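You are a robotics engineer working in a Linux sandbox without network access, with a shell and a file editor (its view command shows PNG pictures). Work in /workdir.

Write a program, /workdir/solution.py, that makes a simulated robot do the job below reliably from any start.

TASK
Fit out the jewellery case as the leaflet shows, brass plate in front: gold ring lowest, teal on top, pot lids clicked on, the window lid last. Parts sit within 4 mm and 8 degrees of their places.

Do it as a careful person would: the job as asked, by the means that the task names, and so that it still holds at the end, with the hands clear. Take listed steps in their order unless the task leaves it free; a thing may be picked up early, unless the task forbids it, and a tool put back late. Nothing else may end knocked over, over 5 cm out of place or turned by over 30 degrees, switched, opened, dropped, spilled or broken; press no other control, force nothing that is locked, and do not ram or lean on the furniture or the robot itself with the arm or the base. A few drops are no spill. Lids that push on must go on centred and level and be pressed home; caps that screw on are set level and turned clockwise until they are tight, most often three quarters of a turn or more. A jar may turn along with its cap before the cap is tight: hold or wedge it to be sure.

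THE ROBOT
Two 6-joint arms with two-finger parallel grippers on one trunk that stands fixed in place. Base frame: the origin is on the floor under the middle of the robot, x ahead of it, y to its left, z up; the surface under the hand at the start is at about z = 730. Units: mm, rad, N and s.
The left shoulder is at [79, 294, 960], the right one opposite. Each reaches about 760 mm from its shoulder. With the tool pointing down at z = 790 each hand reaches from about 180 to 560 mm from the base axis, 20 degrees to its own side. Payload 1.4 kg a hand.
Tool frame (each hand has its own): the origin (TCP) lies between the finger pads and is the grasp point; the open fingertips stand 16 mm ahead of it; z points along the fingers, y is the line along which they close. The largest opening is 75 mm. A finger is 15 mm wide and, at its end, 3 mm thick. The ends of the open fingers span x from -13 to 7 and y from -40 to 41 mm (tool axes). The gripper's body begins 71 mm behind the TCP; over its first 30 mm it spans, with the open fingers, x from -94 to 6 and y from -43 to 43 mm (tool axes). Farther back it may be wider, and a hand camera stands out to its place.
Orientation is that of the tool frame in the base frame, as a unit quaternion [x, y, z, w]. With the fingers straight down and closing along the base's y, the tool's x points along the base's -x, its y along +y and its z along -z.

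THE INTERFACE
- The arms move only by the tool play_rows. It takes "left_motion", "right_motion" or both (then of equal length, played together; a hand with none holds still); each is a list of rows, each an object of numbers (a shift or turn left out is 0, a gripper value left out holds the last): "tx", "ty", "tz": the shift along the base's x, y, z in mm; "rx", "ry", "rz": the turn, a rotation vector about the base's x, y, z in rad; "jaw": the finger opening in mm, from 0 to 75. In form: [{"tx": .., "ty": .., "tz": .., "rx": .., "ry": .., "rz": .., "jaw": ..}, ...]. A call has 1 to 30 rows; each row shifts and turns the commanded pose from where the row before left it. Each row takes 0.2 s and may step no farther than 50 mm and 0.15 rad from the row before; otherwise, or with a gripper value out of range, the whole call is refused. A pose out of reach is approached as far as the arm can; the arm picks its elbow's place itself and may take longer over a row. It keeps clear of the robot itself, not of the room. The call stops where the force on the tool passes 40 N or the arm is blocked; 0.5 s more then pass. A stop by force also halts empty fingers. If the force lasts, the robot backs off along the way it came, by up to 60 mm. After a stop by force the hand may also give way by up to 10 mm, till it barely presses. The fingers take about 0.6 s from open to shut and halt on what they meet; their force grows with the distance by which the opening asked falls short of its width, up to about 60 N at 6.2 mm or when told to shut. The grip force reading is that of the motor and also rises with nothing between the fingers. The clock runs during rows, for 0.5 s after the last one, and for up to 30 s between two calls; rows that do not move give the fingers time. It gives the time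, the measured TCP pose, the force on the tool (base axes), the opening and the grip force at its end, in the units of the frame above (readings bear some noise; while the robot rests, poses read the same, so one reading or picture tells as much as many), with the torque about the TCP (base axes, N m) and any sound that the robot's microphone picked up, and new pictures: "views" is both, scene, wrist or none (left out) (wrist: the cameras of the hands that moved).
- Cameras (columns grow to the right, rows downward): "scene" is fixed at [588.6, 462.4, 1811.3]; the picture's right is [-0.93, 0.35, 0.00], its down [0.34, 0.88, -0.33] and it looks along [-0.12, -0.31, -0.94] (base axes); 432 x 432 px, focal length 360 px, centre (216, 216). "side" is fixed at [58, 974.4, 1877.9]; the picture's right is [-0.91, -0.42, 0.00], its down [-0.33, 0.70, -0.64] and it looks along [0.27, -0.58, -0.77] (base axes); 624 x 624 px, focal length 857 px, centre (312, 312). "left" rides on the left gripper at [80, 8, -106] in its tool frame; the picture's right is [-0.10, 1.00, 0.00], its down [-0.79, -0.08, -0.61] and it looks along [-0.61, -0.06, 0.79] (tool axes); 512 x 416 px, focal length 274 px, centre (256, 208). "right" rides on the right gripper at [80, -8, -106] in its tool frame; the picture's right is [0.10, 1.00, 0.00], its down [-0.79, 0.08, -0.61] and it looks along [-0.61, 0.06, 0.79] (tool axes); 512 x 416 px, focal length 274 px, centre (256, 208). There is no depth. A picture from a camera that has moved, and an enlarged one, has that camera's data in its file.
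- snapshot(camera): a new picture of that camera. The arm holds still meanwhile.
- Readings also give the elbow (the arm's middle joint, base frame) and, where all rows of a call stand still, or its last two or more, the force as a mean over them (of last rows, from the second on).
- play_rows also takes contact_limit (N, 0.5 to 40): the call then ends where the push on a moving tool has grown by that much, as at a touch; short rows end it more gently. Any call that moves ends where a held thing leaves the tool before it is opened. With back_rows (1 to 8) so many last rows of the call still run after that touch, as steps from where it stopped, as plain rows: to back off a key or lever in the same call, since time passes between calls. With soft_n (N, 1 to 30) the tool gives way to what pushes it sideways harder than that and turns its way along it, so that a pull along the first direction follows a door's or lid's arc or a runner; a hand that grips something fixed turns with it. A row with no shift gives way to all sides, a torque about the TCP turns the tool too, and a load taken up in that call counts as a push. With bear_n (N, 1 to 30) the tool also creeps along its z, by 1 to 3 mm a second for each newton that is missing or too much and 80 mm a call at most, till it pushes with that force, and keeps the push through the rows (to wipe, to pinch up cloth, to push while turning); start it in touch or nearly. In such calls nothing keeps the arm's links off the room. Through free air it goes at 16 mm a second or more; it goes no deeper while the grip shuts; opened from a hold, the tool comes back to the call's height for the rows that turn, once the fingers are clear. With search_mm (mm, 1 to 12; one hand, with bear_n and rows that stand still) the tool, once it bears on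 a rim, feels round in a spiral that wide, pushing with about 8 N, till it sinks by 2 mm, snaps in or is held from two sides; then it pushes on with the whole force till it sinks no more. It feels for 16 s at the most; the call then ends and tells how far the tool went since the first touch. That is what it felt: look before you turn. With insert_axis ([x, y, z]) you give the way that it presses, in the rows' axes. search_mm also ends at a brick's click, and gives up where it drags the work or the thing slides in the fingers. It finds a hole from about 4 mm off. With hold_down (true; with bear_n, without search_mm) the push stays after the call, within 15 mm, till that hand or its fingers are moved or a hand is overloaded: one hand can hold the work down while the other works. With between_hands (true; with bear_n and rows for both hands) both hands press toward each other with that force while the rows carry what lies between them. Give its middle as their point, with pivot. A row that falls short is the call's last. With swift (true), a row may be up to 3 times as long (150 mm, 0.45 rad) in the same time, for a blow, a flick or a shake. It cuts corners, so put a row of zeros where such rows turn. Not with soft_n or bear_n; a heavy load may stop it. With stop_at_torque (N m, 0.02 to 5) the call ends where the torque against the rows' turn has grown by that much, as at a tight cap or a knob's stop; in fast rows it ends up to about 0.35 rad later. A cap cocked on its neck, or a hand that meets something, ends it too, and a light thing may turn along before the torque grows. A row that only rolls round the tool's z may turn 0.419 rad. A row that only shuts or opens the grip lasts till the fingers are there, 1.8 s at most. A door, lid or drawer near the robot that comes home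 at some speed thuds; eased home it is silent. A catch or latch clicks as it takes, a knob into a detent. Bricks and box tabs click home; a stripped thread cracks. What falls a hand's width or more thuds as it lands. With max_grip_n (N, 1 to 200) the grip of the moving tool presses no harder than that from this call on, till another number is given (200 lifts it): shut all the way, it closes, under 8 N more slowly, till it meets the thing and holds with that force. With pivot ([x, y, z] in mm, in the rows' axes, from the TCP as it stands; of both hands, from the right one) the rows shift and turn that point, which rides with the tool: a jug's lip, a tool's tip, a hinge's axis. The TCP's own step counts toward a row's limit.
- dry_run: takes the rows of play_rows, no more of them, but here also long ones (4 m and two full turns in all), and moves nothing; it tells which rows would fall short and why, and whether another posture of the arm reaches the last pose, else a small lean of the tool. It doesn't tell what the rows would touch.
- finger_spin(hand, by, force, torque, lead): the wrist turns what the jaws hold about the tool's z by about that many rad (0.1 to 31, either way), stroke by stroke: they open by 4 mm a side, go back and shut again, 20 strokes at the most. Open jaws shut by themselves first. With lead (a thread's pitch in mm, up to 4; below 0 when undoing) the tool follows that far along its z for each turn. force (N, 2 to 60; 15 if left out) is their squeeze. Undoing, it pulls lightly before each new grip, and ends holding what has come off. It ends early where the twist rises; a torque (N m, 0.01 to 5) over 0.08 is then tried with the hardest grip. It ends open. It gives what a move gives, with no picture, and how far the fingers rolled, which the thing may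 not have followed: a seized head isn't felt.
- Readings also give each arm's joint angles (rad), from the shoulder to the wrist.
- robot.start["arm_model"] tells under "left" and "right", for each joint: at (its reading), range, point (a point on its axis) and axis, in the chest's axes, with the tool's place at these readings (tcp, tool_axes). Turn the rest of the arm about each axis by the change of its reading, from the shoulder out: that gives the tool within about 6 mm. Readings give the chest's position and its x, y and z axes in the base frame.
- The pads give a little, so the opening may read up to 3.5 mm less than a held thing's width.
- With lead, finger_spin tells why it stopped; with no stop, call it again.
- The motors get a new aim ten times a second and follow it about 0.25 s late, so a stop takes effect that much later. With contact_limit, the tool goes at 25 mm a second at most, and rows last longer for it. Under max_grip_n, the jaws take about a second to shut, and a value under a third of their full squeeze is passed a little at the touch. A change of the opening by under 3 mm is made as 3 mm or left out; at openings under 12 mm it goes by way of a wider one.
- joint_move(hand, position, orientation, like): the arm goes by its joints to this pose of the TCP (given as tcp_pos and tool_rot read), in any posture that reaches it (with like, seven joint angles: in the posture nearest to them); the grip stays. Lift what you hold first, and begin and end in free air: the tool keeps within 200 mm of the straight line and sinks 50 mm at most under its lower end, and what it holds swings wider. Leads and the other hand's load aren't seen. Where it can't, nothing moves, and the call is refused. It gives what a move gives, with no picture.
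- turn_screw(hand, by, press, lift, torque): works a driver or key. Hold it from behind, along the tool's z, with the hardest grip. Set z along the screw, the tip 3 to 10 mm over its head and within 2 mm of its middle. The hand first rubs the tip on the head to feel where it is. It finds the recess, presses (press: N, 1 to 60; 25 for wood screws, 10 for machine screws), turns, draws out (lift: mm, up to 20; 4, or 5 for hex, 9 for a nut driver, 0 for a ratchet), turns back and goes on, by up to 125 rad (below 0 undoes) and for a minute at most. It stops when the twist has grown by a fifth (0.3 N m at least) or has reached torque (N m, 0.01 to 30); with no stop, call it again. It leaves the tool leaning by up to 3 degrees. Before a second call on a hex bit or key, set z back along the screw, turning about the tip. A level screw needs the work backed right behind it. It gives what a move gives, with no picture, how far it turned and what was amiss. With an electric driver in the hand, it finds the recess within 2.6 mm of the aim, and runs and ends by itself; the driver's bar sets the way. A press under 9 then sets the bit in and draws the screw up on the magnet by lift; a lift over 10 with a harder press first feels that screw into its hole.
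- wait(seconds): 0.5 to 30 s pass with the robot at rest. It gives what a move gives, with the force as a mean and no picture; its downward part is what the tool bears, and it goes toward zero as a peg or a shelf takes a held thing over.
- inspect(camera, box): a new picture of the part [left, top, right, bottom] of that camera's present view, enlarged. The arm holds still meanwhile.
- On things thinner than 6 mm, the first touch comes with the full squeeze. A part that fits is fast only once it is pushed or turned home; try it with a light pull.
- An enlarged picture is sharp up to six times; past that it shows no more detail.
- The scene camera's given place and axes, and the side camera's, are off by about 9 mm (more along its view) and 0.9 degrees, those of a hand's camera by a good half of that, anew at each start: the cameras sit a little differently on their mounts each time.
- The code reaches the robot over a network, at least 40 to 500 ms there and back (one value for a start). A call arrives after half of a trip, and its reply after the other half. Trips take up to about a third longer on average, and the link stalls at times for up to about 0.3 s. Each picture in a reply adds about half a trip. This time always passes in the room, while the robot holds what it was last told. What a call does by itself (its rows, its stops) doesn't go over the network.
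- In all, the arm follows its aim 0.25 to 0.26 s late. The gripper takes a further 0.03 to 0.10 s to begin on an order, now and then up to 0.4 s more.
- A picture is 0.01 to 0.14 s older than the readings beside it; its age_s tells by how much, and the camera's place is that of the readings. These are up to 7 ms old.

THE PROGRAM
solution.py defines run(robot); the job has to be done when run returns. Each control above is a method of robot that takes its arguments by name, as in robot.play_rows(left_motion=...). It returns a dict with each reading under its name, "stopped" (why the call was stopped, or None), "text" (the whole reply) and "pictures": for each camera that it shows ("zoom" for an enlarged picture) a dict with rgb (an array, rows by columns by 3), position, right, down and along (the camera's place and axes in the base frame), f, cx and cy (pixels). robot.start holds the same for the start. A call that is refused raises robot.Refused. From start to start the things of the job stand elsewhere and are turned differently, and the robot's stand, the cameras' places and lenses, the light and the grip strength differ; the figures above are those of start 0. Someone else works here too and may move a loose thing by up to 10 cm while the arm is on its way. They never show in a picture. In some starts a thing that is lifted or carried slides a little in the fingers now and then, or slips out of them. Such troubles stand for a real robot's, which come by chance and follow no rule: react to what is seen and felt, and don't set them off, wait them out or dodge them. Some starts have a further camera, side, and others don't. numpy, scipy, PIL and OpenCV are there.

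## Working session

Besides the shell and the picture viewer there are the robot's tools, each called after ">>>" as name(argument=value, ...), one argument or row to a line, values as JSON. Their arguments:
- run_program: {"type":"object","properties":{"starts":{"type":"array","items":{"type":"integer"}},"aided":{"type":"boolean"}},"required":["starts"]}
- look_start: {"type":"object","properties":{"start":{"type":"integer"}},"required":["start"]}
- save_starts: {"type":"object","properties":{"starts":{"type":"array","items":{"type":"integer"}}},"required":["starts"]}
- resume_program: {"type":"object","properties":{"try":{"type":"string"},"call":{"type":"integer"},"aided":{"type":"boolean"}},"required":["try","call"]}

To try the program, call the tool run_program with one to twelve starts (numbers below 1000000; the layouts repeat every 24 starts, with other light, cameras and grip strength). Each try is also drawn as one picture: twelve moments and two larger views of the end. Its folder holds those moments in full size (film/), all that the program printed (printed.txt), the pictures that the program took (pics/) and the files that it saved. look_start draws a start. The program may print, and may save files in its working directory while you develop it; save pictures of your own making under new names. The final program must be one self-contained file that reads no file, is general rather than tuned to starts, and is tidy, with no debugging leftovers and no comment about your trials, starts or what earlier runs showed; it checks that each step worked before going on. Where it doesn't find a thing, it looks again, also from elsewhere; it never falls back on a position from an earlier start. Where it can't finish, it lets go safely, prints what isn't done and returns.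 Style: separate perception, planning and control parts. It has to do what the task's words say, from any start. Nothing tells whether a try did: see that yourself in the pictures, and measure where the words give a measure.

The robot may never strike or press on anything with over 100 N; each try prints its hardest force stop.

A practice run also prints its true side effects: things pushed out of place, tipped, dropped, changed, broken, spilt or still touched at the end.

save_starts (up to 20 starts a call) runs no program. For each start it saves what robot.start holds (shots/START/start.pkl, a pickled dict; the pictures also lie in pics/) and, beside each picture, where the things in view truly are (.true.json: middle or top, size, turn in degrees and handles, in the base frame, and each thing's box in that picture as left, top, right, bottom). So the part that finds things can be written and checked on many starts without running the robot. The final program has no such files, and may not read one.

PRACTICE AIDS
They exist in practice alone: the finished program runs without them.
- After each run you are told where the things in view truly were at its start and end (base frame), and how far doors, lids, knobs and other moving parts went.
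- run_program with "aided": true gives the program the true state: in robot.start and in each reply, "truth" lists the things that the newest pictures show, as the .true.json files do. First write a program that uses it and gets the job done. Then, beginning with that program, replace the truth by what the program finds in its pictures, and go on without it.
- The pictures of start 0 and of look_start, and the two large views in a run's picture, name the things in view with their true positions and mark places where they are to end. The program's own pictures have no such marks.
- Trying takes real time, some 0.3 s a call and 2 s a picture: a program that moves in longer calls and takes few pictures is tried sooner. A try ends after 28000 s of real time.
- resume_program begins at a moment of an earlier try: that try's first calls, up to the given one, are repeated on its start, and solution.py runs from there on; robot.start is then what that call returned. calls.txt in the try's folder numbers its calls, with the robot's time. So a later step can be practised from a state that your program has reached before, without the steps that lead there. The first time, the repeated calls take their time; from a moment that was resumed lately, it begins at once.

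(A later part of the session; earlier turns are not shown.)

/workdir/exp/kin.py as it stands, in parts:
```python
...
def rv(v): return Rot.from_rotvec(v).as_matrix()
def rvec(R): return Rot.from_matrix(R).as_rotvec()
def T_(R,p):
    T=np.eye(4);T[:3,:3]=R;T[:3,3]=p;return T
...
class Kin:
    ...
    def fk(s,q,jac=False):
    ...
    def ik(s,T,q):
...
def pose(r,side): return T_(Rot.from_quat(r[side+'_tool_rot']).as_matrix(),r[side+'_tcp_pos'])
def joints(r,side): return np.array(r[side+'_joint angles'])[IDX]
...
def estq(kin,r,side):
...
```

View /workdir/tmp/m.png

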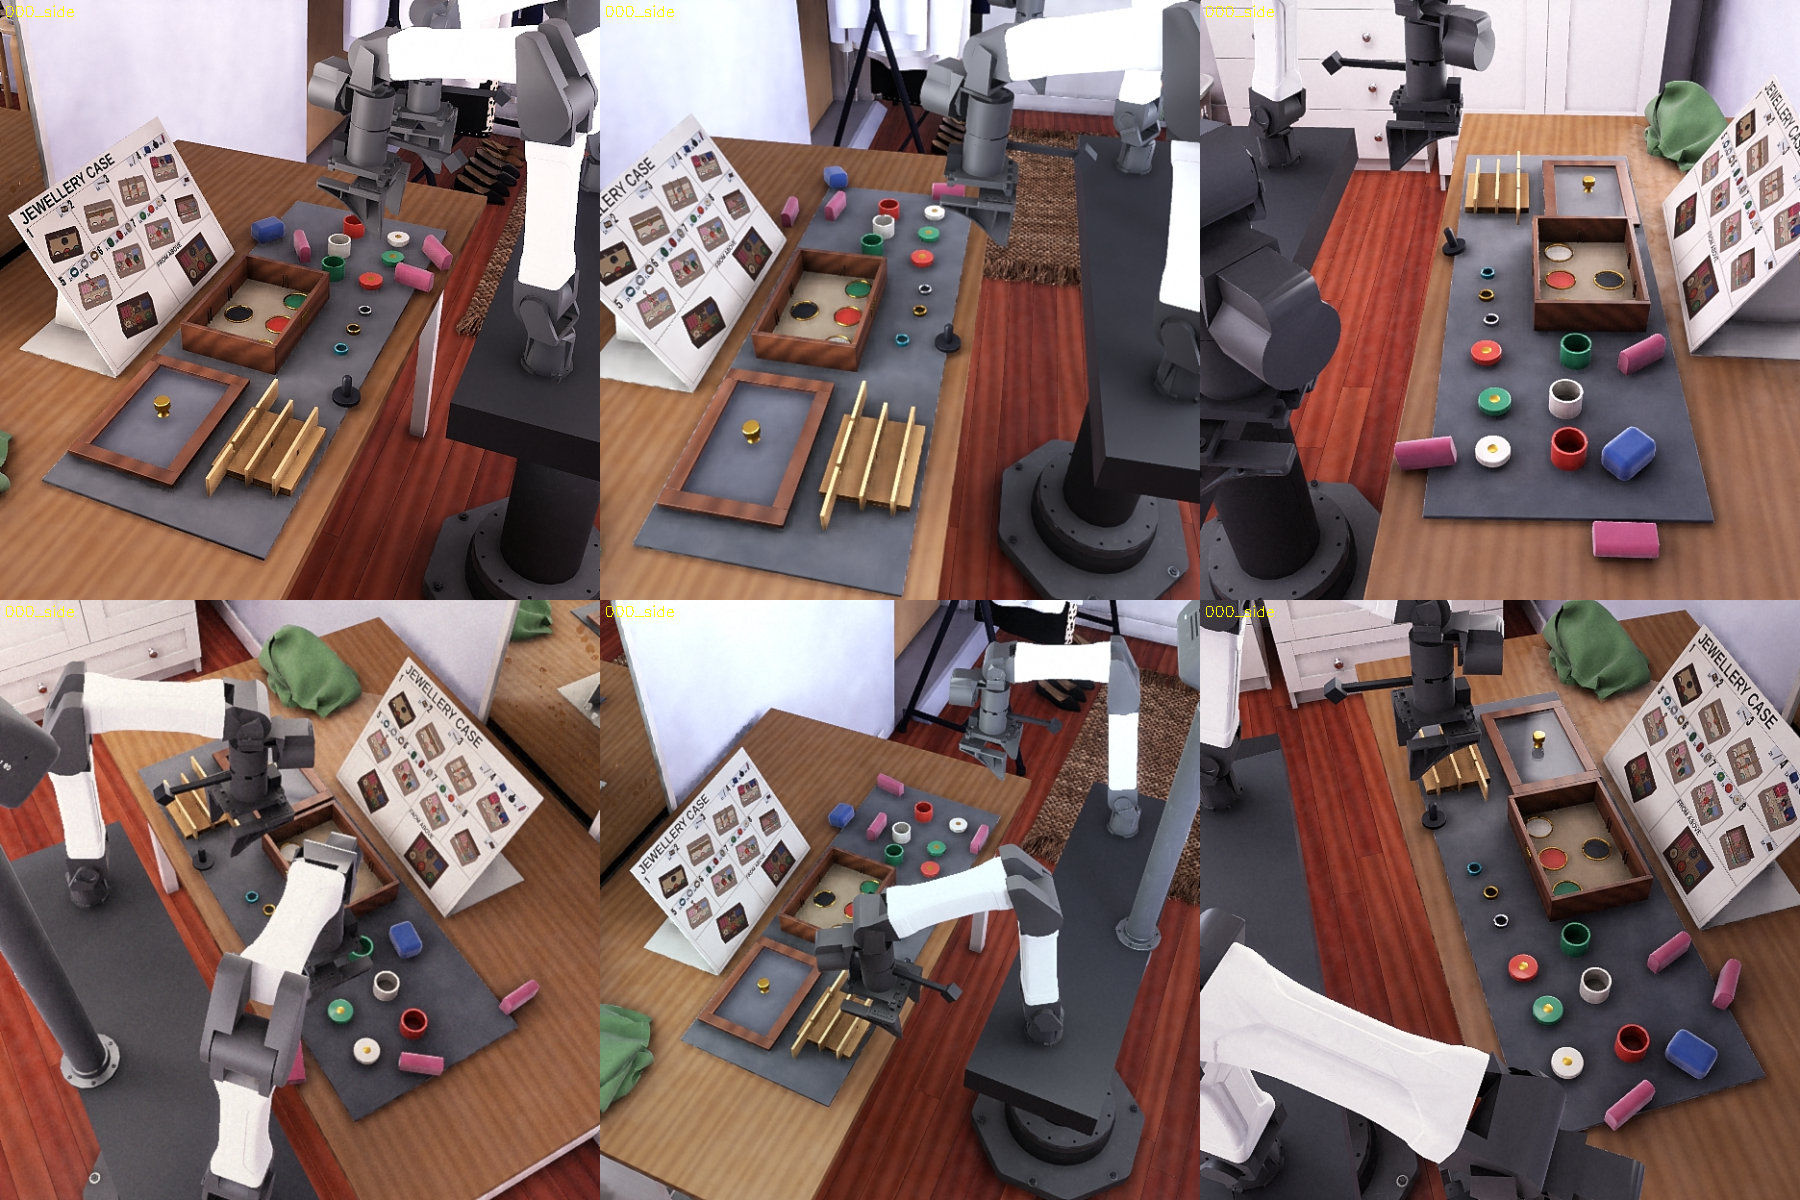

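```bash
cd /workdir; python - <<'E'
import pickle,sys
sys.path.insert(0,'exp')
from kin import *
np.set_printoptions(precision=3,suppress=True,linewidth=200)
for st in (0,5,13):
  s=pickle.load(open(f'shots/{st}/start.pkl','rb'))
  for side in('left','right'):
    k=Kin(s,side)
    q=np.array([0,0,0,0,np.pi/2,0.])
    T,J,P=k.fk(q,True)
    if st==0:print(side,k.rng.T,'\nP',P,'\nA',J[3:].T,'\nT',T)
    print(st,side,s['chest position'],s['chest axes'],P[0],T[:3,3],k.q0,(k.fk(joints(s,side))-pose(s,side))[:3,3])
print(s['arm_model'])
E
```

```text
left [[-2.583 -1.536  0.035 -1.536  0.035 -2.059]
 [ 3.019  2.059  3.054  1.536  3.107  2.059]] 
P [[  60.     300.     919.1  ]
 [  80.02   300.007  960.   ]
 [  80.006  299.98  1224.014]
 [  20.028  300.013 1469.001]
 [ -19.472  299.957 1543.009]
 [  20.028  299.96  1578.318]] 
A [[ 0.  0. -1.]
 [ 0.  1.  0.]
 [ 0.  1. -0.]
 [ 0.  1. -0.]
 [-1.  0.  0.]
 [-0. -0. -1.]] 
T [[   1.       0.       0.      64.061]
 [  -0.       1.       0.     300.027]
 [  -0.      -0.       1.    1709.321]
 [   0.       0.       0.       1.   ]]
0 left [0.0, -0.1, 959.9] [[1.0, -0.0004, 0.0], [0.0004, 1.0, 0.0], [0.0, 0.0, 1.0]] [ 60.  300.  919.1] [  64.061  300.027 1709.321] [0.305 0.256 1.596 1.272 1.569 0.294] [ 0.072  0.053 -0.02 ]
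right [[-2.583 -1.536  0.035 -1.536  0.035 -2.059]
 [ 3.019  2.059  3.054  1.536  3.107  2.059]] 
P [[  60.    -300.     919.1  ]
 [  79.972 -300.005  960.   ]
 [  80.042 -299.989 1224.035]
 [  20.088 -300.008 1469.048]
 [ -19.352 -299.981 1542.992]
 [  20.128 -300.036 1578.36 ]] 
A [[ 0.  0.  1.]
 [ 0.  1.  0.]
 [ 0.  1.  0.]
 [ 0.  1.  0.]
 [ 1.  0. -0.]
 [ 0.  0.  1.]] 
T [[   1.      -0.       0.      64.158]
 [   0.       1.      -0.    -300.024]
 [  -0.       0.       1.    1709.365]
 [   0.       0.       0.       1.   ]]
0 right [0.0, -0.1, 959.9] [[1.0, -0.0004, 0.0], [0.0004, 1.0, 0.0], [0.0, 0.0, 1.0]] [  60.  -300.   919.1] [  64.158 -300.024 1709.365] [0.572 0.309 1.525 1.294 1.58  0.555] [ 0.236 -0.022 -0.193]
5 left [-0.2, -0.1, 959.9] [[1.0, -0.0004, 0.0], [0.0004, 1.0, 0.0], [0.0, 0.0, 1.0]] [ 60.  300.  919.1] [  63.879  300.017 1709.266] [0.531 0.249 1.605 1.271 1.555 0.519] [-0.306  0.318 -0.291]
5 right [-0.2, -0.1, 959.9] [[1.0, -0.0004, 0.0], [0.0004, 1.0, 0.0], [0.0, 0.0, 1.0]] [  60.  -300.   919.1] [  63.918 -299.991 1709.408] [-0.614  0.1    1.799  1.258  1.57  -0.602] [0.454 0.188 0.231]
13 left [-0.0, -0.1, 960.1] [[1.0, -0.0004, 0.0], [0.0004, 1.0, 0.0], [0.0, 0.0, 1.0]] [ 60.  300.  919.1] [  63.923  300.041 1709.37 ] [0.501 0.207 1.662 1.259 1.549 0.492] [ 0.082  0.102 -0.226]
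13 right [-0.0, -0.1, 960.1] [[1.0, -0.0004, 0.0], [0.0004, 1.0, 0.0], [0.0, 0.0, 1.0]] [  60.  -300.   919.1] [  64.027 -300.005 1709.277] [-0.628  0.091  1.573  1.485  1.576 -0.613] [ 0.34   0.375 -0.133]
{'left': {'at': [0.50108, 0.20717, 0.0, 1.66155, 1.25856, 1.54863, 0.49166], 'range': [[-2.58309, 3.01942], [-1.53589, 2.05949], [0.0, 0.0], [0.03491, 3.05433], [-1.53589, 1.53589], [0.03491, 3.10669], [-2.05949, 2.05949]], 'point': [[60.0, 300.0, -40.9], [77.5, 290.4, 0.0], [77.5, 290.4, 0.0], [125.1, 264.3, 258.4], [346.0, 143.3, 243.8], [381.6, 123.8, 170.4], [347.0, 141.9, 134.5]], 'axis': [[0.0, 0.0, -1.0], [0.4804, 0.877, 0.0], [0.0, 0.0, 0.0], [0.4804, 0.877, 0.0], [0.4804, 0.877, 0.0], [0.877, -0.4804, 0.0145], [-0.0021, 0.0264, 0.9997]], 'slides': [False, False, False, False, False, False, False], 'tcp': [303.3, 138.9, 3.5], 'tool_axes': [[-1.0, 0.0097, -0.0023], [0.0097, 0.9996, -0.0264], [0.0021, -0.0264, -0.9997]]}, 'right': {'at': [-0.62849, 0.09146, 0.0, 1.57341, 1.48528, 1.57621, -0.61313], 'range': [[-2.58309, 3.01942], [-1.53589, 2.05949], [0.0, 0.0], [0.03491, 3.05433], [-1.53589, 1.53589], [0.03491, 3.10669], [-2.05949, 2.05949]], 'point': [[60.0, -300.0, -40.9], [76.2, -311.7, 0.0], [76.2, -311.7, 0.0], [95.7, -325.9, 262.9], [297.6, -472.6, 299.6], [329.0, -495.5, 225.3], [296.7, -472.2, 190.3]], 'axis': [[0.0, 0.0, 1.0], [0.5879, 0.8089, 0.0], [0.0, 0.0, 0.0], [0.5879, 0.8089, 0.0], [0.5879, 0.8089, 0.0], [-0.8089, 0.5879, 0.0085], [-0.0101, 0.0007, -1.0]], 'slides': [False, False, False, False, False, False, False], 'tcp': [251.4, -471.5, 59.8], 'tool_axes': [[-0.9998, 0.0154, 0.0101], [0.0154, 0.9999, 0.0005], [-0.0101, 0.0007, -1.0]]}}
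```

```bash
cd /workdir; python - <<'E'
import pickle,sys,cv2,numpy as np
s,log=pickle.load(open('runs/010_start23/log.pkl','rb'))
ims=[]
for e in log:
    if e['tag']=='jaw':
        r=e['r'];side=e['side'];print(side,r[side+'_finger_gap'])
        ims.append(cv2.resize(r['pictures'][side]['rgb'][120:,:,::-1],None,fx=1.8,fy=1.8,interpolation=cv2.INTER_CUBIC))
cv2.imwrite('tmp/m.png',np.vstack([np.hstack([ims[i],ims[7+i]]) for i in (0,3,5)]))
E
```

```text
left 74.5
left 59.5
left 44.4
left 29.4
left 14.3
left 0.0
left 74.9
right 74.9
right 59.8
right 45.1
right 30.1
right 15.0
right 0.0
right 74.9
```

View /workdir/tmp/m.png

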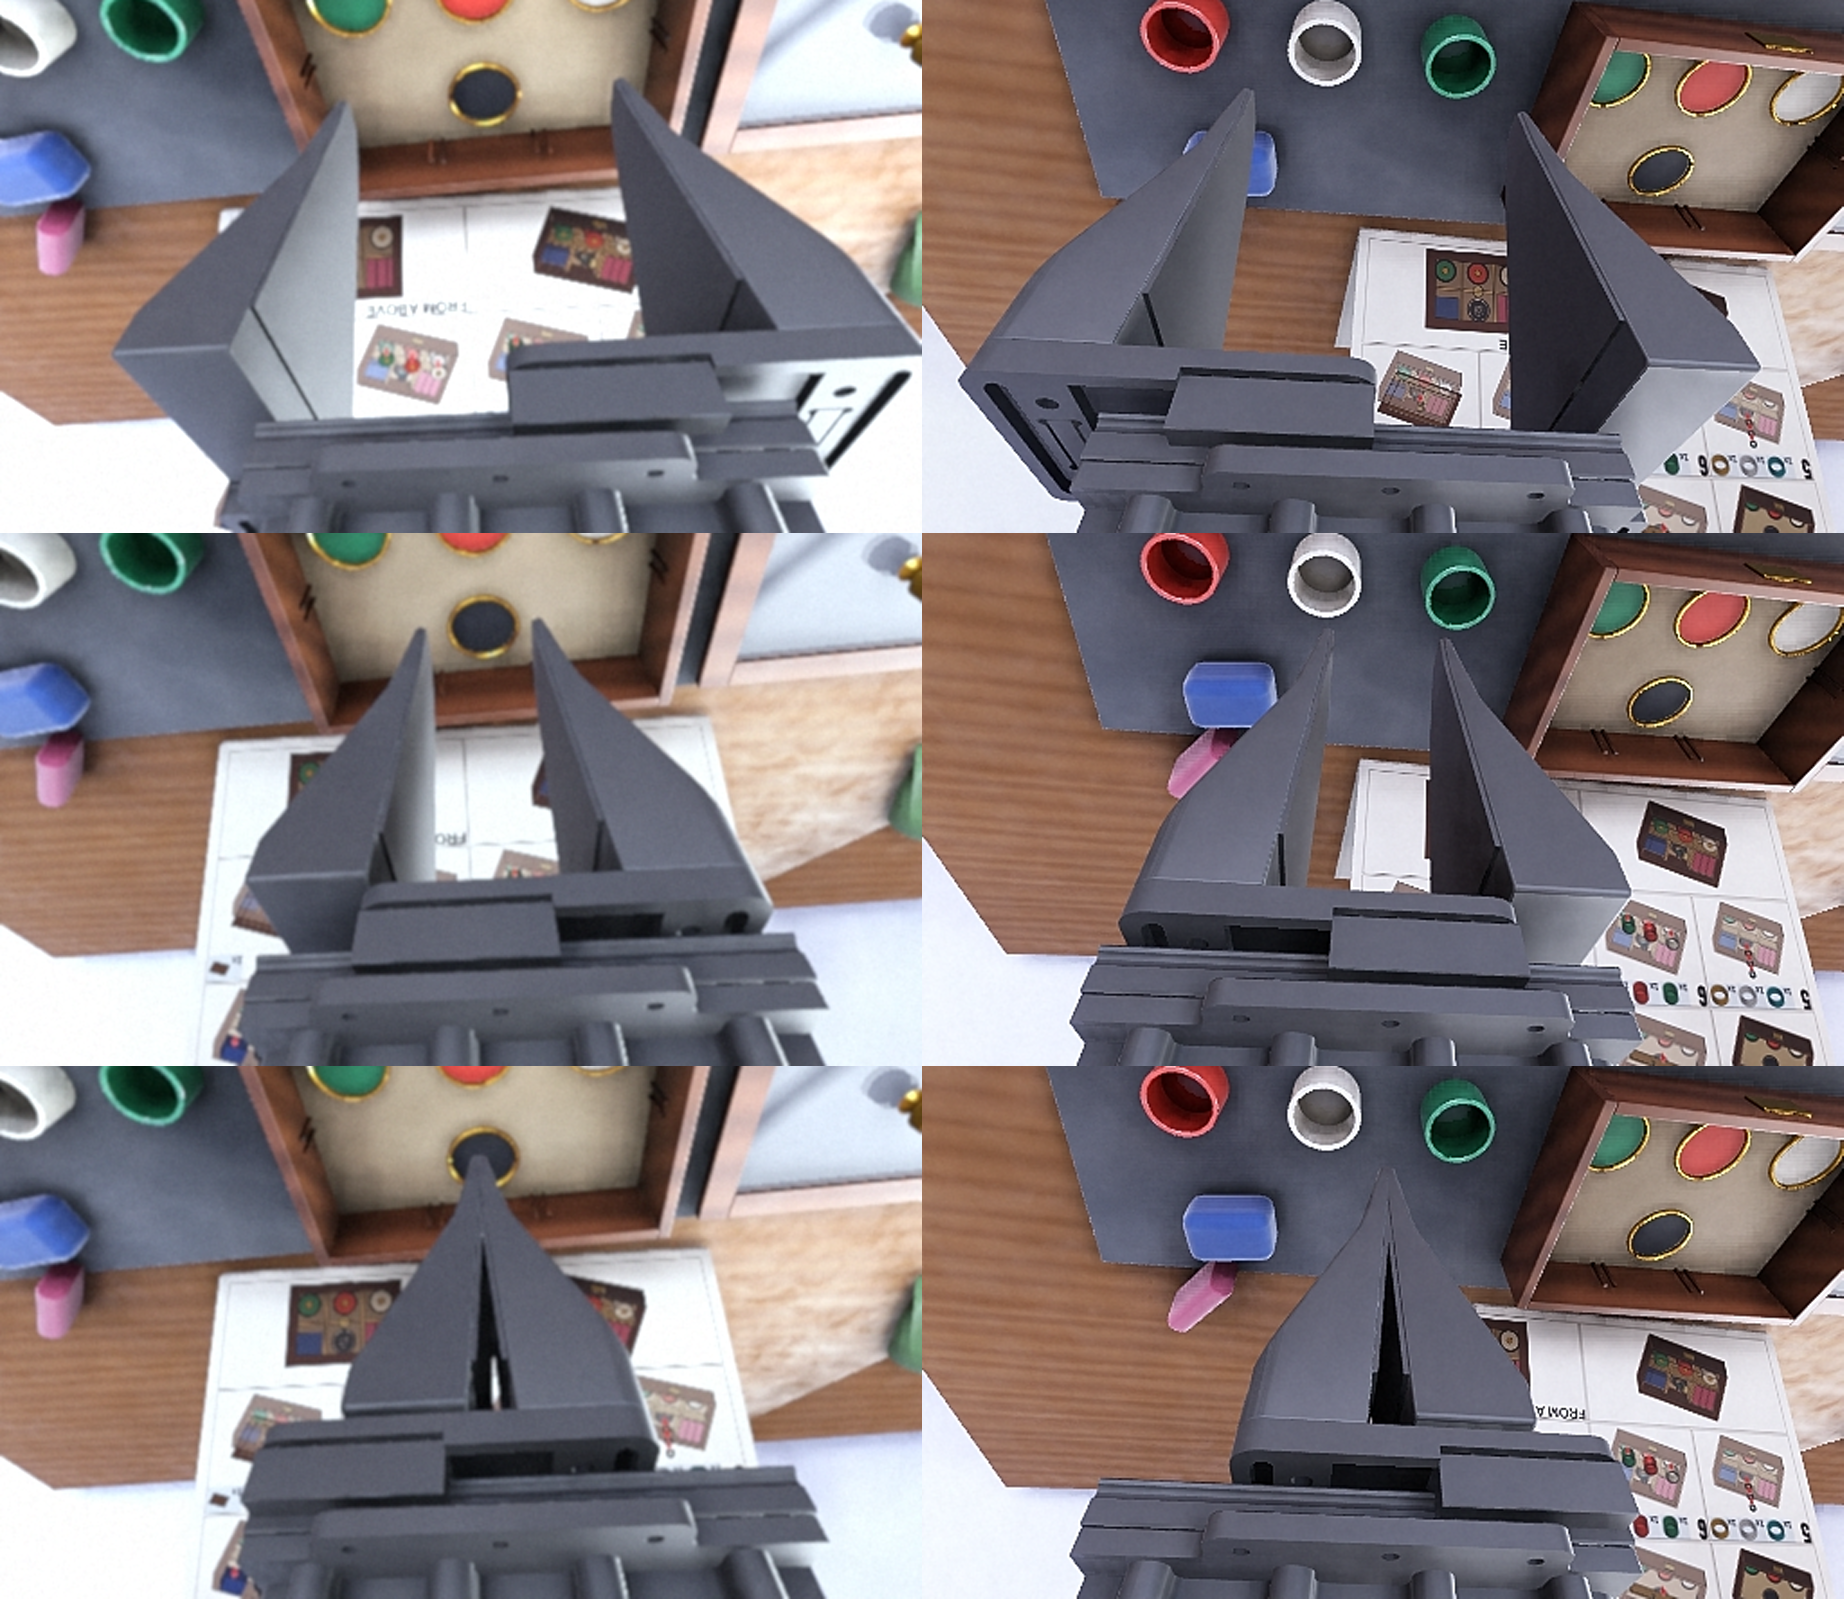

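```bash
cd /workdir; python - <<'E'
import pickle,sys
sys.path.insert(0,'exp')
from kin import *
def grav(kin,q):
    T,J,P=kin.fk(q,True);A=J[3:].T
    ms=[(1.3,(P[1]+P[2])/2,1),(1.0,(P[2]+P[3])/2,2),(.45,(P[3]+P[4])/2,3),(.4,P[5],4),(.7,(T@[-40,0,-80,1])[:3],5)]
    tau=np.zeros(6)
    for m,c,k in ms:
        for j in range(k+1): tau[j]+=np.cross(c-P[j],[0,0,-9.81*m])@A[j]/1000
    return tau
np.set_printoptions(precision=2,suppress=True,linewidth=200)
for run in('009_start7','009_start8'):
  s,log=pickle.load(open(f'runs/{run}/log.pkl','rb'))
  for side in('left','right'):
    k=Kin(s,side);L=[];TA=[];G=[];D=[];qp=joints(s,side);Tp=pose(s,side)
    for e in log:
        if e.get('side')!=side or 'cmd' not in e:continue
        r=e['r'];q=estq(k,r,side);qc,err=k.ik(e['cmd'],q)
        T2=e['cmd'].copy();T2[:3,3]+=(Tp[:3,3]-T2[:3,3])*.15;T2[:3,:3]=rv(rvec(Tp[:3,:3]@T2[:3,:3].T)*.15)@T2[:3,:3];q2,_=k.ik(T2,q);Tp=e['cmd']
        J=k.fk(q,True)[1];F=r.get(side+'_mean force',r[side+'_force'])
        if np.abs(qc-q).max()>.08: continue
        L.append(qc-q);TA.append(J[:3].T@F/1000+J[3:].T@r[side+'_ft_torque']);G.append(grav(k,q));D.append(qc-q2)
    L,TA,G,D=map(np.array,(L,TA,G,D));print(run,side,len(L))
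    for j in range(6):
        A=np.c_[L[:,j],G[:,j],np.ones(len(L))];x=np.linalg.lstsq(A,TA[:,j],rcond=None)[0];o=f'  j{j+1} tau= {x} res {np.std(A@x-TA[:,j]):.3f} G {G[:,j].min():.1f}..{G[:,j].max():.1f}'
        for sg in(1,-1):
            m=D[:,j]*sg>.012
            if m.sum()>3:
                g=G[m,j];l=L[m,j]*1e3;c=np.polyfit(g,l,1) if j in(1,2,3) else [0,l.mean()]
                o+=f' | {sg:+d} n{m.sum()} lag {l.mean():.1f}+-{l.std():.1f} slope {c[0]:.1f} res {np.std(l-np.polyval(c,g)):.1f}'
        print(o)
E
```

```text
009_start7 left 27
  j1 tau= [-17.87   0.    -0.05] res 0.236 G 0.0..0.0 | +1 n12 lag 4.8+-1.7 slope 0.0 res 1.7 | -1 n11 lag -5.1+-2.9 slope 0.0 res 2.9
  j2 tau= [ 6.34  0.17 -1.21] res 0.585 G 4.6..12.1 | +1 n12 lag 18.7+-4.0 slope -0.8 res 3.8 | -1 n6 lag -27.6+-4.5 slope -3.4 res 2.9
  j3 tau= [-73.56  -1.02   5.41] res 0.946 G 4.4..5.5 | +1 n13 lag 17.0+-4.2 slope 0.8 res 4.2 | -1 n10 lag -17.4+-9.2 slope -1.0 res 9.2
  j4 tau= [ 6.53 -2.98  0.86] res 0.921 G -0.1..0.7 | +1 n12 lag 18.0+-7.9 slope 9.1 res 7.9 | -1 n13 lag -20.3+-5.5 slope -6.3 res 5.3
  j5 tau= [-4.05  0.13  0.  ] res 0.091 G -0.2..0.2 | +1 n10 lag 19.9+-1.4 slope 0.0 res 1.4 | -1 n10 lag -22.3+-2.0 slope 0.0 res 2.0
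  j6 tau= [-5.02 -0.81  0.01] res 0.137 G -0.0..0.0 | +1 n10 lag 14.9+-2.0 slope 0.0 res 2.0 | -1 n13 lag -17.6+-5.6 slope 0.0 res 5.6
009_start7 right 18
  j1 tau= [-38.47   0.     0.08] res 0.300 G 0.0..0.0 | +1 n6 lag 3.0+-3.0 slope 0.0 res 3.0 | -1 n7 lag -4.5+-1.4 slope 0.0 res 1.4
  j2 tau= [32.19  0.01  0.5 ] res 0.429 G 5.7..13.0 | +1 n9 lag 12.3+-14.5 slope 5.3 res 6.0 | -1 n4 lag -36.7+-6.1 slope -3.3 res 3.1
  j3 tau= [-127.73    1.71   -8.77] res 0.713 G 5.1..5.8 | +1 n7 lag 18.7+-3.6 slope -14.9 res 2.6 | -1 n9 lag -11.9+-4.6 slope 11.6 res 3.9
  j4 tau= [56.14  1.91 -0.51] res 1.278 G 0.0..0.8 | +1 n8 lag 16.6+-12.3 slope -13.0 res 12.0 | -1 n8 lag -23.4+-4.8 slope -6.7 res 4.6
  j5 tau= [-1.13  0.59 -0.03] res 0.090 G -0.2..0.2 | +1 n7 lag 16.2+-2.7 slope 0.0 res 2.7 | -1 n8 lag -14.6+-1.6 slope 0.0 res 1.6
  j6 tau= [-3.63 -7.13 -0.02] res 0.129 G -0.0..0.0 | +1 n7 lag 13.0+-1.7 slope 0.0 res 1.7 | -1 n10 lag -18.3+-4.3 slope 0.0 res 4.3
009_start8 left 27
  j1 tau= [-41.54   0.    -0.06] res 0.253 G 0.0..0.0 | +1 n10 lag 1.8+-2.5 slope 0.0 res 2.5 | -1 n10 lag -3.4+-2.5 slope 0.0 res 2.5
  j2 tau= [14.57 -0.03  0.33] res 0.697 G 6.7..12.3 | +1 n12 lag 21.8+-5.9 slope 2.8 res 4.7 | -1 n9 lag -31.5+-10.7 slope 0.2 res 10.7
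  j3 tau= [-81.5   -2.35  12.96] res 1.069 G 5.0..5.6 | +1 n12 lag 20.1+-6.9 slope -21.9 res 6.1 | -1 n11 lag -12.0+-14.2 slope 29.1 res 13.7
  j4 tau= [41.83 -0.31  0.28] res 1.256 G 0.0..0.7 | +1 n12 lag 14.9+-8.8 slope -5.3 res 8.8 | -1 n11 lag -21.6+-6.1 slope -9.2 res 5.8
  j5 tau= [-7.34 -0.3  -0.01] res 0.089 G -0.2..0.2 | +1 n10 lag 12.9+-1.9 slope 0.0 res 1.9 | -1 n9 lag -16.5+-1.5 slope 0.0 res 1.5
  j6 tau= [-2.92  2.39  0.04] res 0.116 G -0.0..0.0 | +1 n12 lag 15.1+-2.9 slope 0.0 res 2.9 | -1 n12 lag -15.6+-6.9 slope 0.0 res 6.9
009_start8 right 18
  j1 tau= [-33.66   0.    -0.03] res 0.296 G 0.0..0.0 | +1 n6 lag 8.9+-2.6 slope 0.0 res 2.6 | -1 n8 lag -3.7+-2.6 slope 0.0 res 2.6
  j2 tau= [29.62  0.02  0.12] res 0.606 G 5.9..12.4 | +1 n10 lag 23.9+-6.2 slope 2.9 res 3.8 | -1 n7 lag -25.6+-9.6 slope 3.0 res 7.6
  j3 tau= [-103.71    1.34   -6.85] res 0.913 G 5.0..5.8 | +1 n7 lag 17.8+-4.5 slope -1.5 res 4.5 | -1 n9 lag -17.7+-10.2 slope -9.0 res 10.0
  j4 tau= [58.78  4.41 -1.43] res 1.170 G 0.1..0.7 | +1 n7 lag 25.5+-5.3 slope -1.5 res 5.3 | -1 n8 lag -27.7+-5.3 slope -8.7 res 5.2
  j5 tau= [-1.05  0.22 -0.01] res 0.101 G -0.2..0.2 | +1 n6 lag 17.2+-2.2 slope 0.0 res 2.2 | -1 n7 lag -14.0+-2.2 slope 0.0 res 2.2
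  j6 tau= [-6.76 -8.46  0.03] res 0.135 G -0.0..0.0 | -1 n11 lag -14.4+-3.9 slope 0.0 res 3.9
```

```bash
cd /workdir; python - <<'E'
import pickle,sys
sys.path.insert(0,'exp')
from kin import *
np.set_printoptions(precision=2,suppress=True,linewidth=200)
s,log=pickle.load(open('runs/012_start0/log.pkl','rb'))
k=Kin(s,'left')
E=[e for e in log if e['tag'] in('j2','plain')]
obs=np.array([estq(k,e['r'],'left')[0]-e['qs'][-1][0] for e in E])*1e3
print(obs.round(1))
def test(f):
    pred=[]
    for e in E:
        q=e['qs'][-1];T=f(e['cmd']);F,J,_=k.fk(q,True)
        pred.append(np.linalg.solve(J,np.r_[T[:3,3]-F[:3,3],rvec(T[:3,:3]@F[:3,:3].T)])[0]*1e3)
    pred=np.array(pred);return np.corrcoef(pred[:72],obs[:72])[0,1],np.corrcoef(pred[72:],obs[72:])[0,1],pred.std()
rd=lambda x,d:np.round(x/d)*d
for d in(.5,1,2): print('pos',d,np.array(test(lambda T:T_(T[:3,:3],rd(T[:3,3],d)))))
for d in(.002,.0025,.005,.01):
    print('quat',d,np.array(test(lambda T:T_(Rot.from_quat(rd(Rot.from_matrix(T[:3,:3]).as_quat(),d)).as_matrix(),T[:3,3]))))
    print('mat',d,np.array(test(lambda T:T_(Rot.from_matrix(rd(T[:3,:3],d)).as_matrix(),T[:3,3]))))
E
```

```text
[-0.2 -0.2 -0.3 -0.3  1.   1.   1.   0.9  0.9  1.2  0.1 -0.   1.3 -0.3 -0.3  0.4  1.   1.1  0.2  0.5  0.5  0.5  0.1  0.2  1.5  1.1  1.9  1.8  0.5  0.2  0.2 -0.1  0.5  0.  -0.1 -0.1  0.6  0.6  1.5
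  1.4  1.6  1.6 -0.4  0.2  0.2  0.2  0.2  0.5  0.4  1.   0.5  0.4  1.9  1.8 -1.2 -1.2 -1.5 -1.5 -1.6 -0.5 -0.8 -0.8 -0.8 -1.2 -0.8 -0.8 -0.8 -0.8 -0.6 -0.6 -0.5 -0.6 -0.8 -1.4 -0.6 -0.5  2.1 -0.5
  0.6 -0.7 -0.9 -0.3  0.1 -0.7  0.6  2.  -1.   0.4  1.8 -0.8  0.1  1.4  1.2  0.5  0.5  0.4  1.1  2.4  0.4  0.2  0.2 -0.7 -0.  -1.4  0.  -1.3 -1.6 -0.4  0.6  1.5  0.   1.4  0.2  1.2  0.1  0.7  0.
  0.6 -0.2 -0.4 -0.   1.9  0.6  2.4  0.6  0.   2.4  2.5  2.5  2.6  0.1  2.5  3.   2.8  3.   3.   2.2  2.4  2.6  2.7  2.7  3.2  2.   3.1]
pos 0.5 [-0.02  0.21  0.32]
pos 1 [-0.04 -0.01  0.62]
pos 2 [-0.01 -0.14  1.23]
quat 0.002 [-0.12  0.11  0.43]
mat 0.002 [-0.27  0.12  0.14]
quat 0.0025 [-0.19  0.02  0.5 ]
mat 0.0025 [ 0.05 -0.01  0.17]
quat 0.005 [0.12 0.01 1.32]
mat 0.005 [0.02 0.09 0.41]
quat 0.01 [-0.09  0.48  2.1 ]
mat 0.01 [-0.17  0.07  0.77]
```

```bash
mkdir -p /workdir/src /workdir/dev; cd /workdir; cat > src/00_base.py <<'E'
"""Fit out the jewellery case as its leaflet shows.

Lengths are in mm and angles in rad; poses are 4 x 4 matrices in the base frame.
The parts of the program, in order: geometry, models of the things and of the arms,
perception, planning, control, and the job itself.
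"""
import itertools
from collections import namedtuple

import cv2
import numpy as np
from scipy.ndimage import gaussian_filter1d
from scipy.optimize import least_squares
from scipy.spatial.transform import Rotation


class Trouble(Exception):
    """A step did not work out."""


# ============================================================================ geometry

X, Y, Z = np.eye(3)
DEG = np.pi / 180
norm = np.linalg.norm


def frame(rotation=np.eye(3), origin=(0, 0, 0)):
    pose = np.eye(4)
    pose[:3, :3], pose[:3, 3] = rotation, origin
    return pose


def shift(vector):
    return frame(origin=vector)


def turn(vector, about=(0, 0, 0)):
    """The motion that turns by a rotation vector about a point."""
    rotation = Rotation.from_rotvec(vector).as_matrix()
    return frame(rotation, about - rotation @ about)


def inverse(pose):
    return frame(pose[:3, :3].T, -pose[:3, :3].T @ pose[:3, 3])


def apply(pose, points):
    return np.asarray(points) @ pose[:3, :3].T + pose[:3, 3]


def nudged(pose, step):
    """The pose shifted by step[:3] and turned about its own origin by step[3:]."""
    return shift(step[:3]) @ turn(step[3:], pose[:3, 3]) @ pose


def difference(goal, pose):
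    """The step for which nudged(pose, step) is the goal."""
    spin = Rotation.from_matrix(goal[:3, :3] @ pose[:3, :3].T).as_rotvec()
    return np.r_[goal[:3, 3] - pose[:3, 3], spin]


def unit(vectors):
    return vectors / (norm(vectors, axis=-1, keepdims=True) + 1e-12)


def wrap(angle, period=2 * np.pi):
    return (angle + period / 2) % period - period / 2


def yaw_of(pose):
    return np.arctan2(pose[1, 0] - pose[0, 1], pose[0, 0] + pose[1, 1])


def tilt_of(pose):
    return np.arccos(np.clip(pose[2, 2], -1, 1))


def standing(x, y, z, yaw=0.0):
    return shift([x, y, z]) @ turn(Z * yaw)


def grid(*axes):
    return np.stack(np.meshgrid(*axes, indexing='ij'), -1).reshape(-1, len(axes))


def span(half, step):
    """Evenly spaced values from -half to half that include zero."""
    count = int(half / step + 1e-6)
    return np.arange(-count, count + 1) * step

E
cat > src/20_arm.py <<'E'

# ============================================================================ models of the arms

JOINTS = [0, 1, 3, 4, 5, 6]


def _spin(axis, angles):
    """Rotation matrices about one coordinate axis for an array of angles."""
    i, j = (axis + 1) % 3, (axis + 2) % 3
    out = np.zeros(np.shape(angles) + (3, 3))
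    out[..., axis, axis] = 1
    out[..., i, i] = out[..., j, j] = np.cos(angles)
    out[..., j, i] = np.sin(angles)
    out[..., i, j] = -out[..., j, i]
    return out


class Kinematics:
    """A yaw joint, three pitch joints, a side joint and a roll joint, solved in closed form.

    Angles are counted right-handed from the pose with arm and tool pointing straight up.
    """

    ZERO = np.array([0, 0, 0, 0, np.pi / 2, 0])

    def __init__(self, start, side):
        model = start['arm_model'][side]
        points = np.array(model['point'])[JOINTS] + np.round(start['chest position'])
        axes = unit(np.array(model['axis'])[JOINTS])
        motion, at, along = np.eye(4), [], []
        for point, axis, angle in zip(points, axes, self.ZERO - np.array(model['at'])[JOINTS]):
            at.append(apply(motion, point))
            along.append(motion[:3, :3] @ axis)
            motion = motion @ turn(axis * angle, point)
        tcp = apply(motion, model['tcp'] + np.round(start['chest position']))
        wrist = np.r_[at[5][:2], at[4][2]]
        self.signs = np.sign(np.sum(along * np.array([Z, Y, Y, Y, X, Z]), axis=1))
        self.limits = np.sort(self.angles(np.array(model['range']).T), axis=0)
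        self.base = np.r_[at[0][:2], at[1][2]]
        self.links = np.diff([self.base, at[1], at[2], at[3], wrist, tcp], axis=0) * [1, 0, 1]
        self.straight = -np.arctan2(self.links[2, 0], self.links[2, 2])

    def angles(self, readings):
        return (np.asarray(readings)[..., JOINTS] - self.ZERO) * self.signs

    def chain(self, q):
        """The tool pose, a point on each joint axis, and the axes."""
        rotation, point, points, axes = np.eye(3), self.base, [], []
        for axis, angle, link in zip((2, 1, 1, 1, 0, 2), q, (0, 1, 2, 3, None, 4)):
            points.append(point)
            axes.append(rotation[:, axis])
            rotation = rotation @ _spin(axis, angle)
            if link is not None:
                point = point + rotation @ self.links[link]
        return frame(rotation, point), np.array(points), np.array(axes)

    def pose(self, q):
        return self.chain(q)[0]

    def jacobian(self, q, point=None):
        pose, points, axes = self.chain(q)
        point = pose[:3, 3] if point is None else point
        return np.vstack([np.cross(axes, point - points).T, axes.T])

    def solve(self, poses):
        """Elbow-up joint angles for one pose or many, and how far they are from any limit."""
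        rotation = poses[..., :3, :3]
        wrist = poses[..., :3, 3] - rotation @ self.links[4] - self.base
        heading = np.arctan2(wrist[..., 1], wrist[..., 0])
        local = _spin(2, -heading) @ rotation
        pitch = np.arctan2(local[..., 0, 2], local[..., 2, 2]) % (2 * np.pi)
        out = np.hypot(wrist[..., 0], wrist[..., 1]) - self.links[0, 0] - self.links[3, 2] * np.sin(pitch)
        up = wrist[..., 2] - self.links[3, 2] * np.cos(pitch)
        upper, fore = norm(self.links[1]), norm(self.links[2])
        cosine = (out ** 2 + up ** 2 - upper ** 2 - fore ** 2) / (2 * upper * fore)
        bend = np.arccos(np.clip(cosine, -1, 1))
        shoulder = np.arctan2(out, up) - np.arctan2(fore * np.sin(bend), upper + fore * np.cos(bend))
        elbow = bend + self.straight
        q = np.stack([heading, shoulder, elbow, pitch - shoulder - elbow,
                      -np.arcsin(np.clip(local[..., 1, 2], -1, 1)),
                      np.arctan2(local[..., 1, 0], local[..., 1, 1])], -1)
        room = np.minimum(q - self.limits[0], self.limits[1] - q).min(-1)
        return q, np.minimum(room, np.where(cosine < 1, bend - 0.2, 0.8 - cosine))

    def weight_torques(self, q):
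        """Roughly what the arm's own weight puts on each joint, in N m."""
        pose, points, axes = self.chain(q)
        masses = [(1.3, points[1:3].mean(0), 2), (1.0, points[2:4].mean(0), 3), (0.6, points[3:5].mean(0), 4),
                  (0.25, apply(pose, [-44, 0, -130]), 5), (0.7, apply(pose, [-40, 0, -80]), 6)]
        torques = np.zeros(6)
        for mass, centre, carriers in masses:
            lever = centre - points[:carriers]
            torques[:carriers] += 0.00981 * mass * (lever[:, 0] * axes[:carriers, 1] - lever[:, 1] * axes[:carriers, 0])
        return torques

    def motor_angles(self, reply, side):
        """The joint readings, sharpened by the finer readings of the tool and the elbow."""
        q = self.angles(reply[f'{side}_joint angles'])
        tool = frame(Rotation.from_quat(reply[f'{side}_tool_rot']).as_matrix(), reply[f'{side}_tcp_pos'])
        pose, points, _ = self.chain(q)
        rows = np.vstack([self.jacobian(q), self.jacobian(q, points[2])[:3] * [1, 1, 0, 0, 0, 0], np.eye(6)])
        misses = np.r_[difference(tool, pose), reply[f'{side}_elbow'] - points[2], np.zeros(6)]
        noise = np.repeat([0.12, 0.0009, 0.15, 0.0006], [3, 3, 3, 6])
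        return q + np.linalg.lstsq(rows / noise[:, None], misses / noise, rcond=None)[0]

E
python - <<'E'
import pickle,sys
exec(open('src/00_base.py').read());exec(open('src/20_arm.py').read())
np.set_printoptions(precision=3,suppress=True,linewidth=200)
for st in (0,5):
  s=pickle.load(open(f'shots/{st}/start.pkl','rb'))
  for side in('left','right'):
    k=Kinematics(s,side);q=k.motor_angles(s,side)
    print(k.signs,k.links.ravel(),k.base,q,k.solve(k.pose(q)),k.pose(q)[:3,3]-s[side+'_tcp_pos'],k.weight_torques(q))
print(k.limits)
# nominal mounts
for side in('left','right'):
  M=[]
  for st in range(24):
    s=pickle.load(open(f'shots/{st}/start.pkl','rb'));k=Kinematics(s,side);p=s['pictures'][side]
    M.append(inverse(k.pose(k.motor_angles(s,side)))@frame(np.array([p['right'],p['down'],p['along']]).T,p['position']))
  M=np.array(M);print(side,M.mean(0)[:3],M.std(0)[:3],[round(pickle.load(open(f'shots/{st}/start.pkl','rb'))['pictures'][side]['f']) for st in range(24)])
E
```

```text
[-1.  1.  1.  1. -1. -1.] [ 20.02    0.      0.     -0.015  -0.    264.014 -59.978   0.    244.986   0.     -0.     74.008  44.033   0.    166.312] [ 60. 300. 960.] [-0.305  0.257  1.595  1.272  0.002 -0.294] (array([-0.305,  0.257,  1.595,  1.272,  0.002, -0.294]), np.float64(0.26372755070885545)) [ 0.048  0.008 -0.027] [ 0.     7.176  5.069  0.001 -0.01   0.   ]
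[1. 1. 1. 1. 1. 1.] [ 19.972  -0.      0.      0.07    0.    264.035 -59.954  -0.    245.014   0.04   -0.     73.944  44.03    0.    166.373] [  60. -300.  960.] [0.571 0.308 1.525 1.293 0.009 0.555] (array([0.571, 0.308, 1.525, 1.293, 0.009, 0.555]), np.float64(0.2424654165636022)) [ 0.008 -0.009 -0.038] [ 0.     7.588  5.07  -0.001  0.009 -0.   ]
[-1.  1.  1.  1. -1. -1.] [ 19.997  -0.      0.     -0.033   0.    263.959 -60.054  -0.    245.033  -0.024   0.     73.944  43.993  -0.    166.33 ] [ 60. 300. 960.] [-0.531  0.25   1.605  1.271  0.016 -0.518] (array([-0.531,  0.25 ,  1.605,  1.271,  0.016, -0.518]), np.float64(0.2651963597039151)) [ 0.001  0.084 -0.136] [ 0.     7.122  5.07   0.002 -0.025  0.001]
[1. 1. 1. 1. 1. 1.] [ 20.03    0.      0.     -0.076  -0.    264.002 -60.015  -0.    245.045   0.042  -0.     74.002  43.937   0.    166.359] [  60. -300.  960.] [-0.615  0.1    1.799  1.258 -0.001 -0.602] (array([-0.615,  0.099,  1.8  ,  1.258, -0.001, -0.602]), np.float64(0.2777104379682289)) [ 0.15  -0.011  0.011] [ 0.     5.829  5.006 -0.048 -0.015 -0.   ]
[[-2.583 -1.536  0.035 -1.536 -1.536 -2.059]
 [ 3.019  2.059  3.054  1.536  1.536  2.059]]
left [[  -0.098   -0.787   -0.609   79.698]
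 [   0.995   -0.077   -0.06     7.808]
 [   0.      -0.612    0.791 -106.079]] [[0.001 0.001 0.001 0.315]
 [0.    0.001 0.001 0.26 ]
 [0.001 0.001 0.001 0.238]] [274, 274, 274, 274, 274, 274, 274, 274, 274, 274, 274, 274, 274, 274, 274, 274, 274, 274, 274, 274, 274, 274, 274, 274]
right [[   0.097   -0.787   -0.609   79.771]
 [   0.995    0.077    0.059   -7.351]
 [   0.      -0.612    0.791 -105.356]] [[0.001 0.001 0.001 0.857]
 [0.    0.001 0.001 0.668]
 [0.001 0.001 0.001 0.255]] [274, 274, 274, 274, 274, 274, 274, 274, 274, 274, 274, 274, 274, 274, 274, 274, 274, 274, 274, 274, 274, 274, 274, 274]
```

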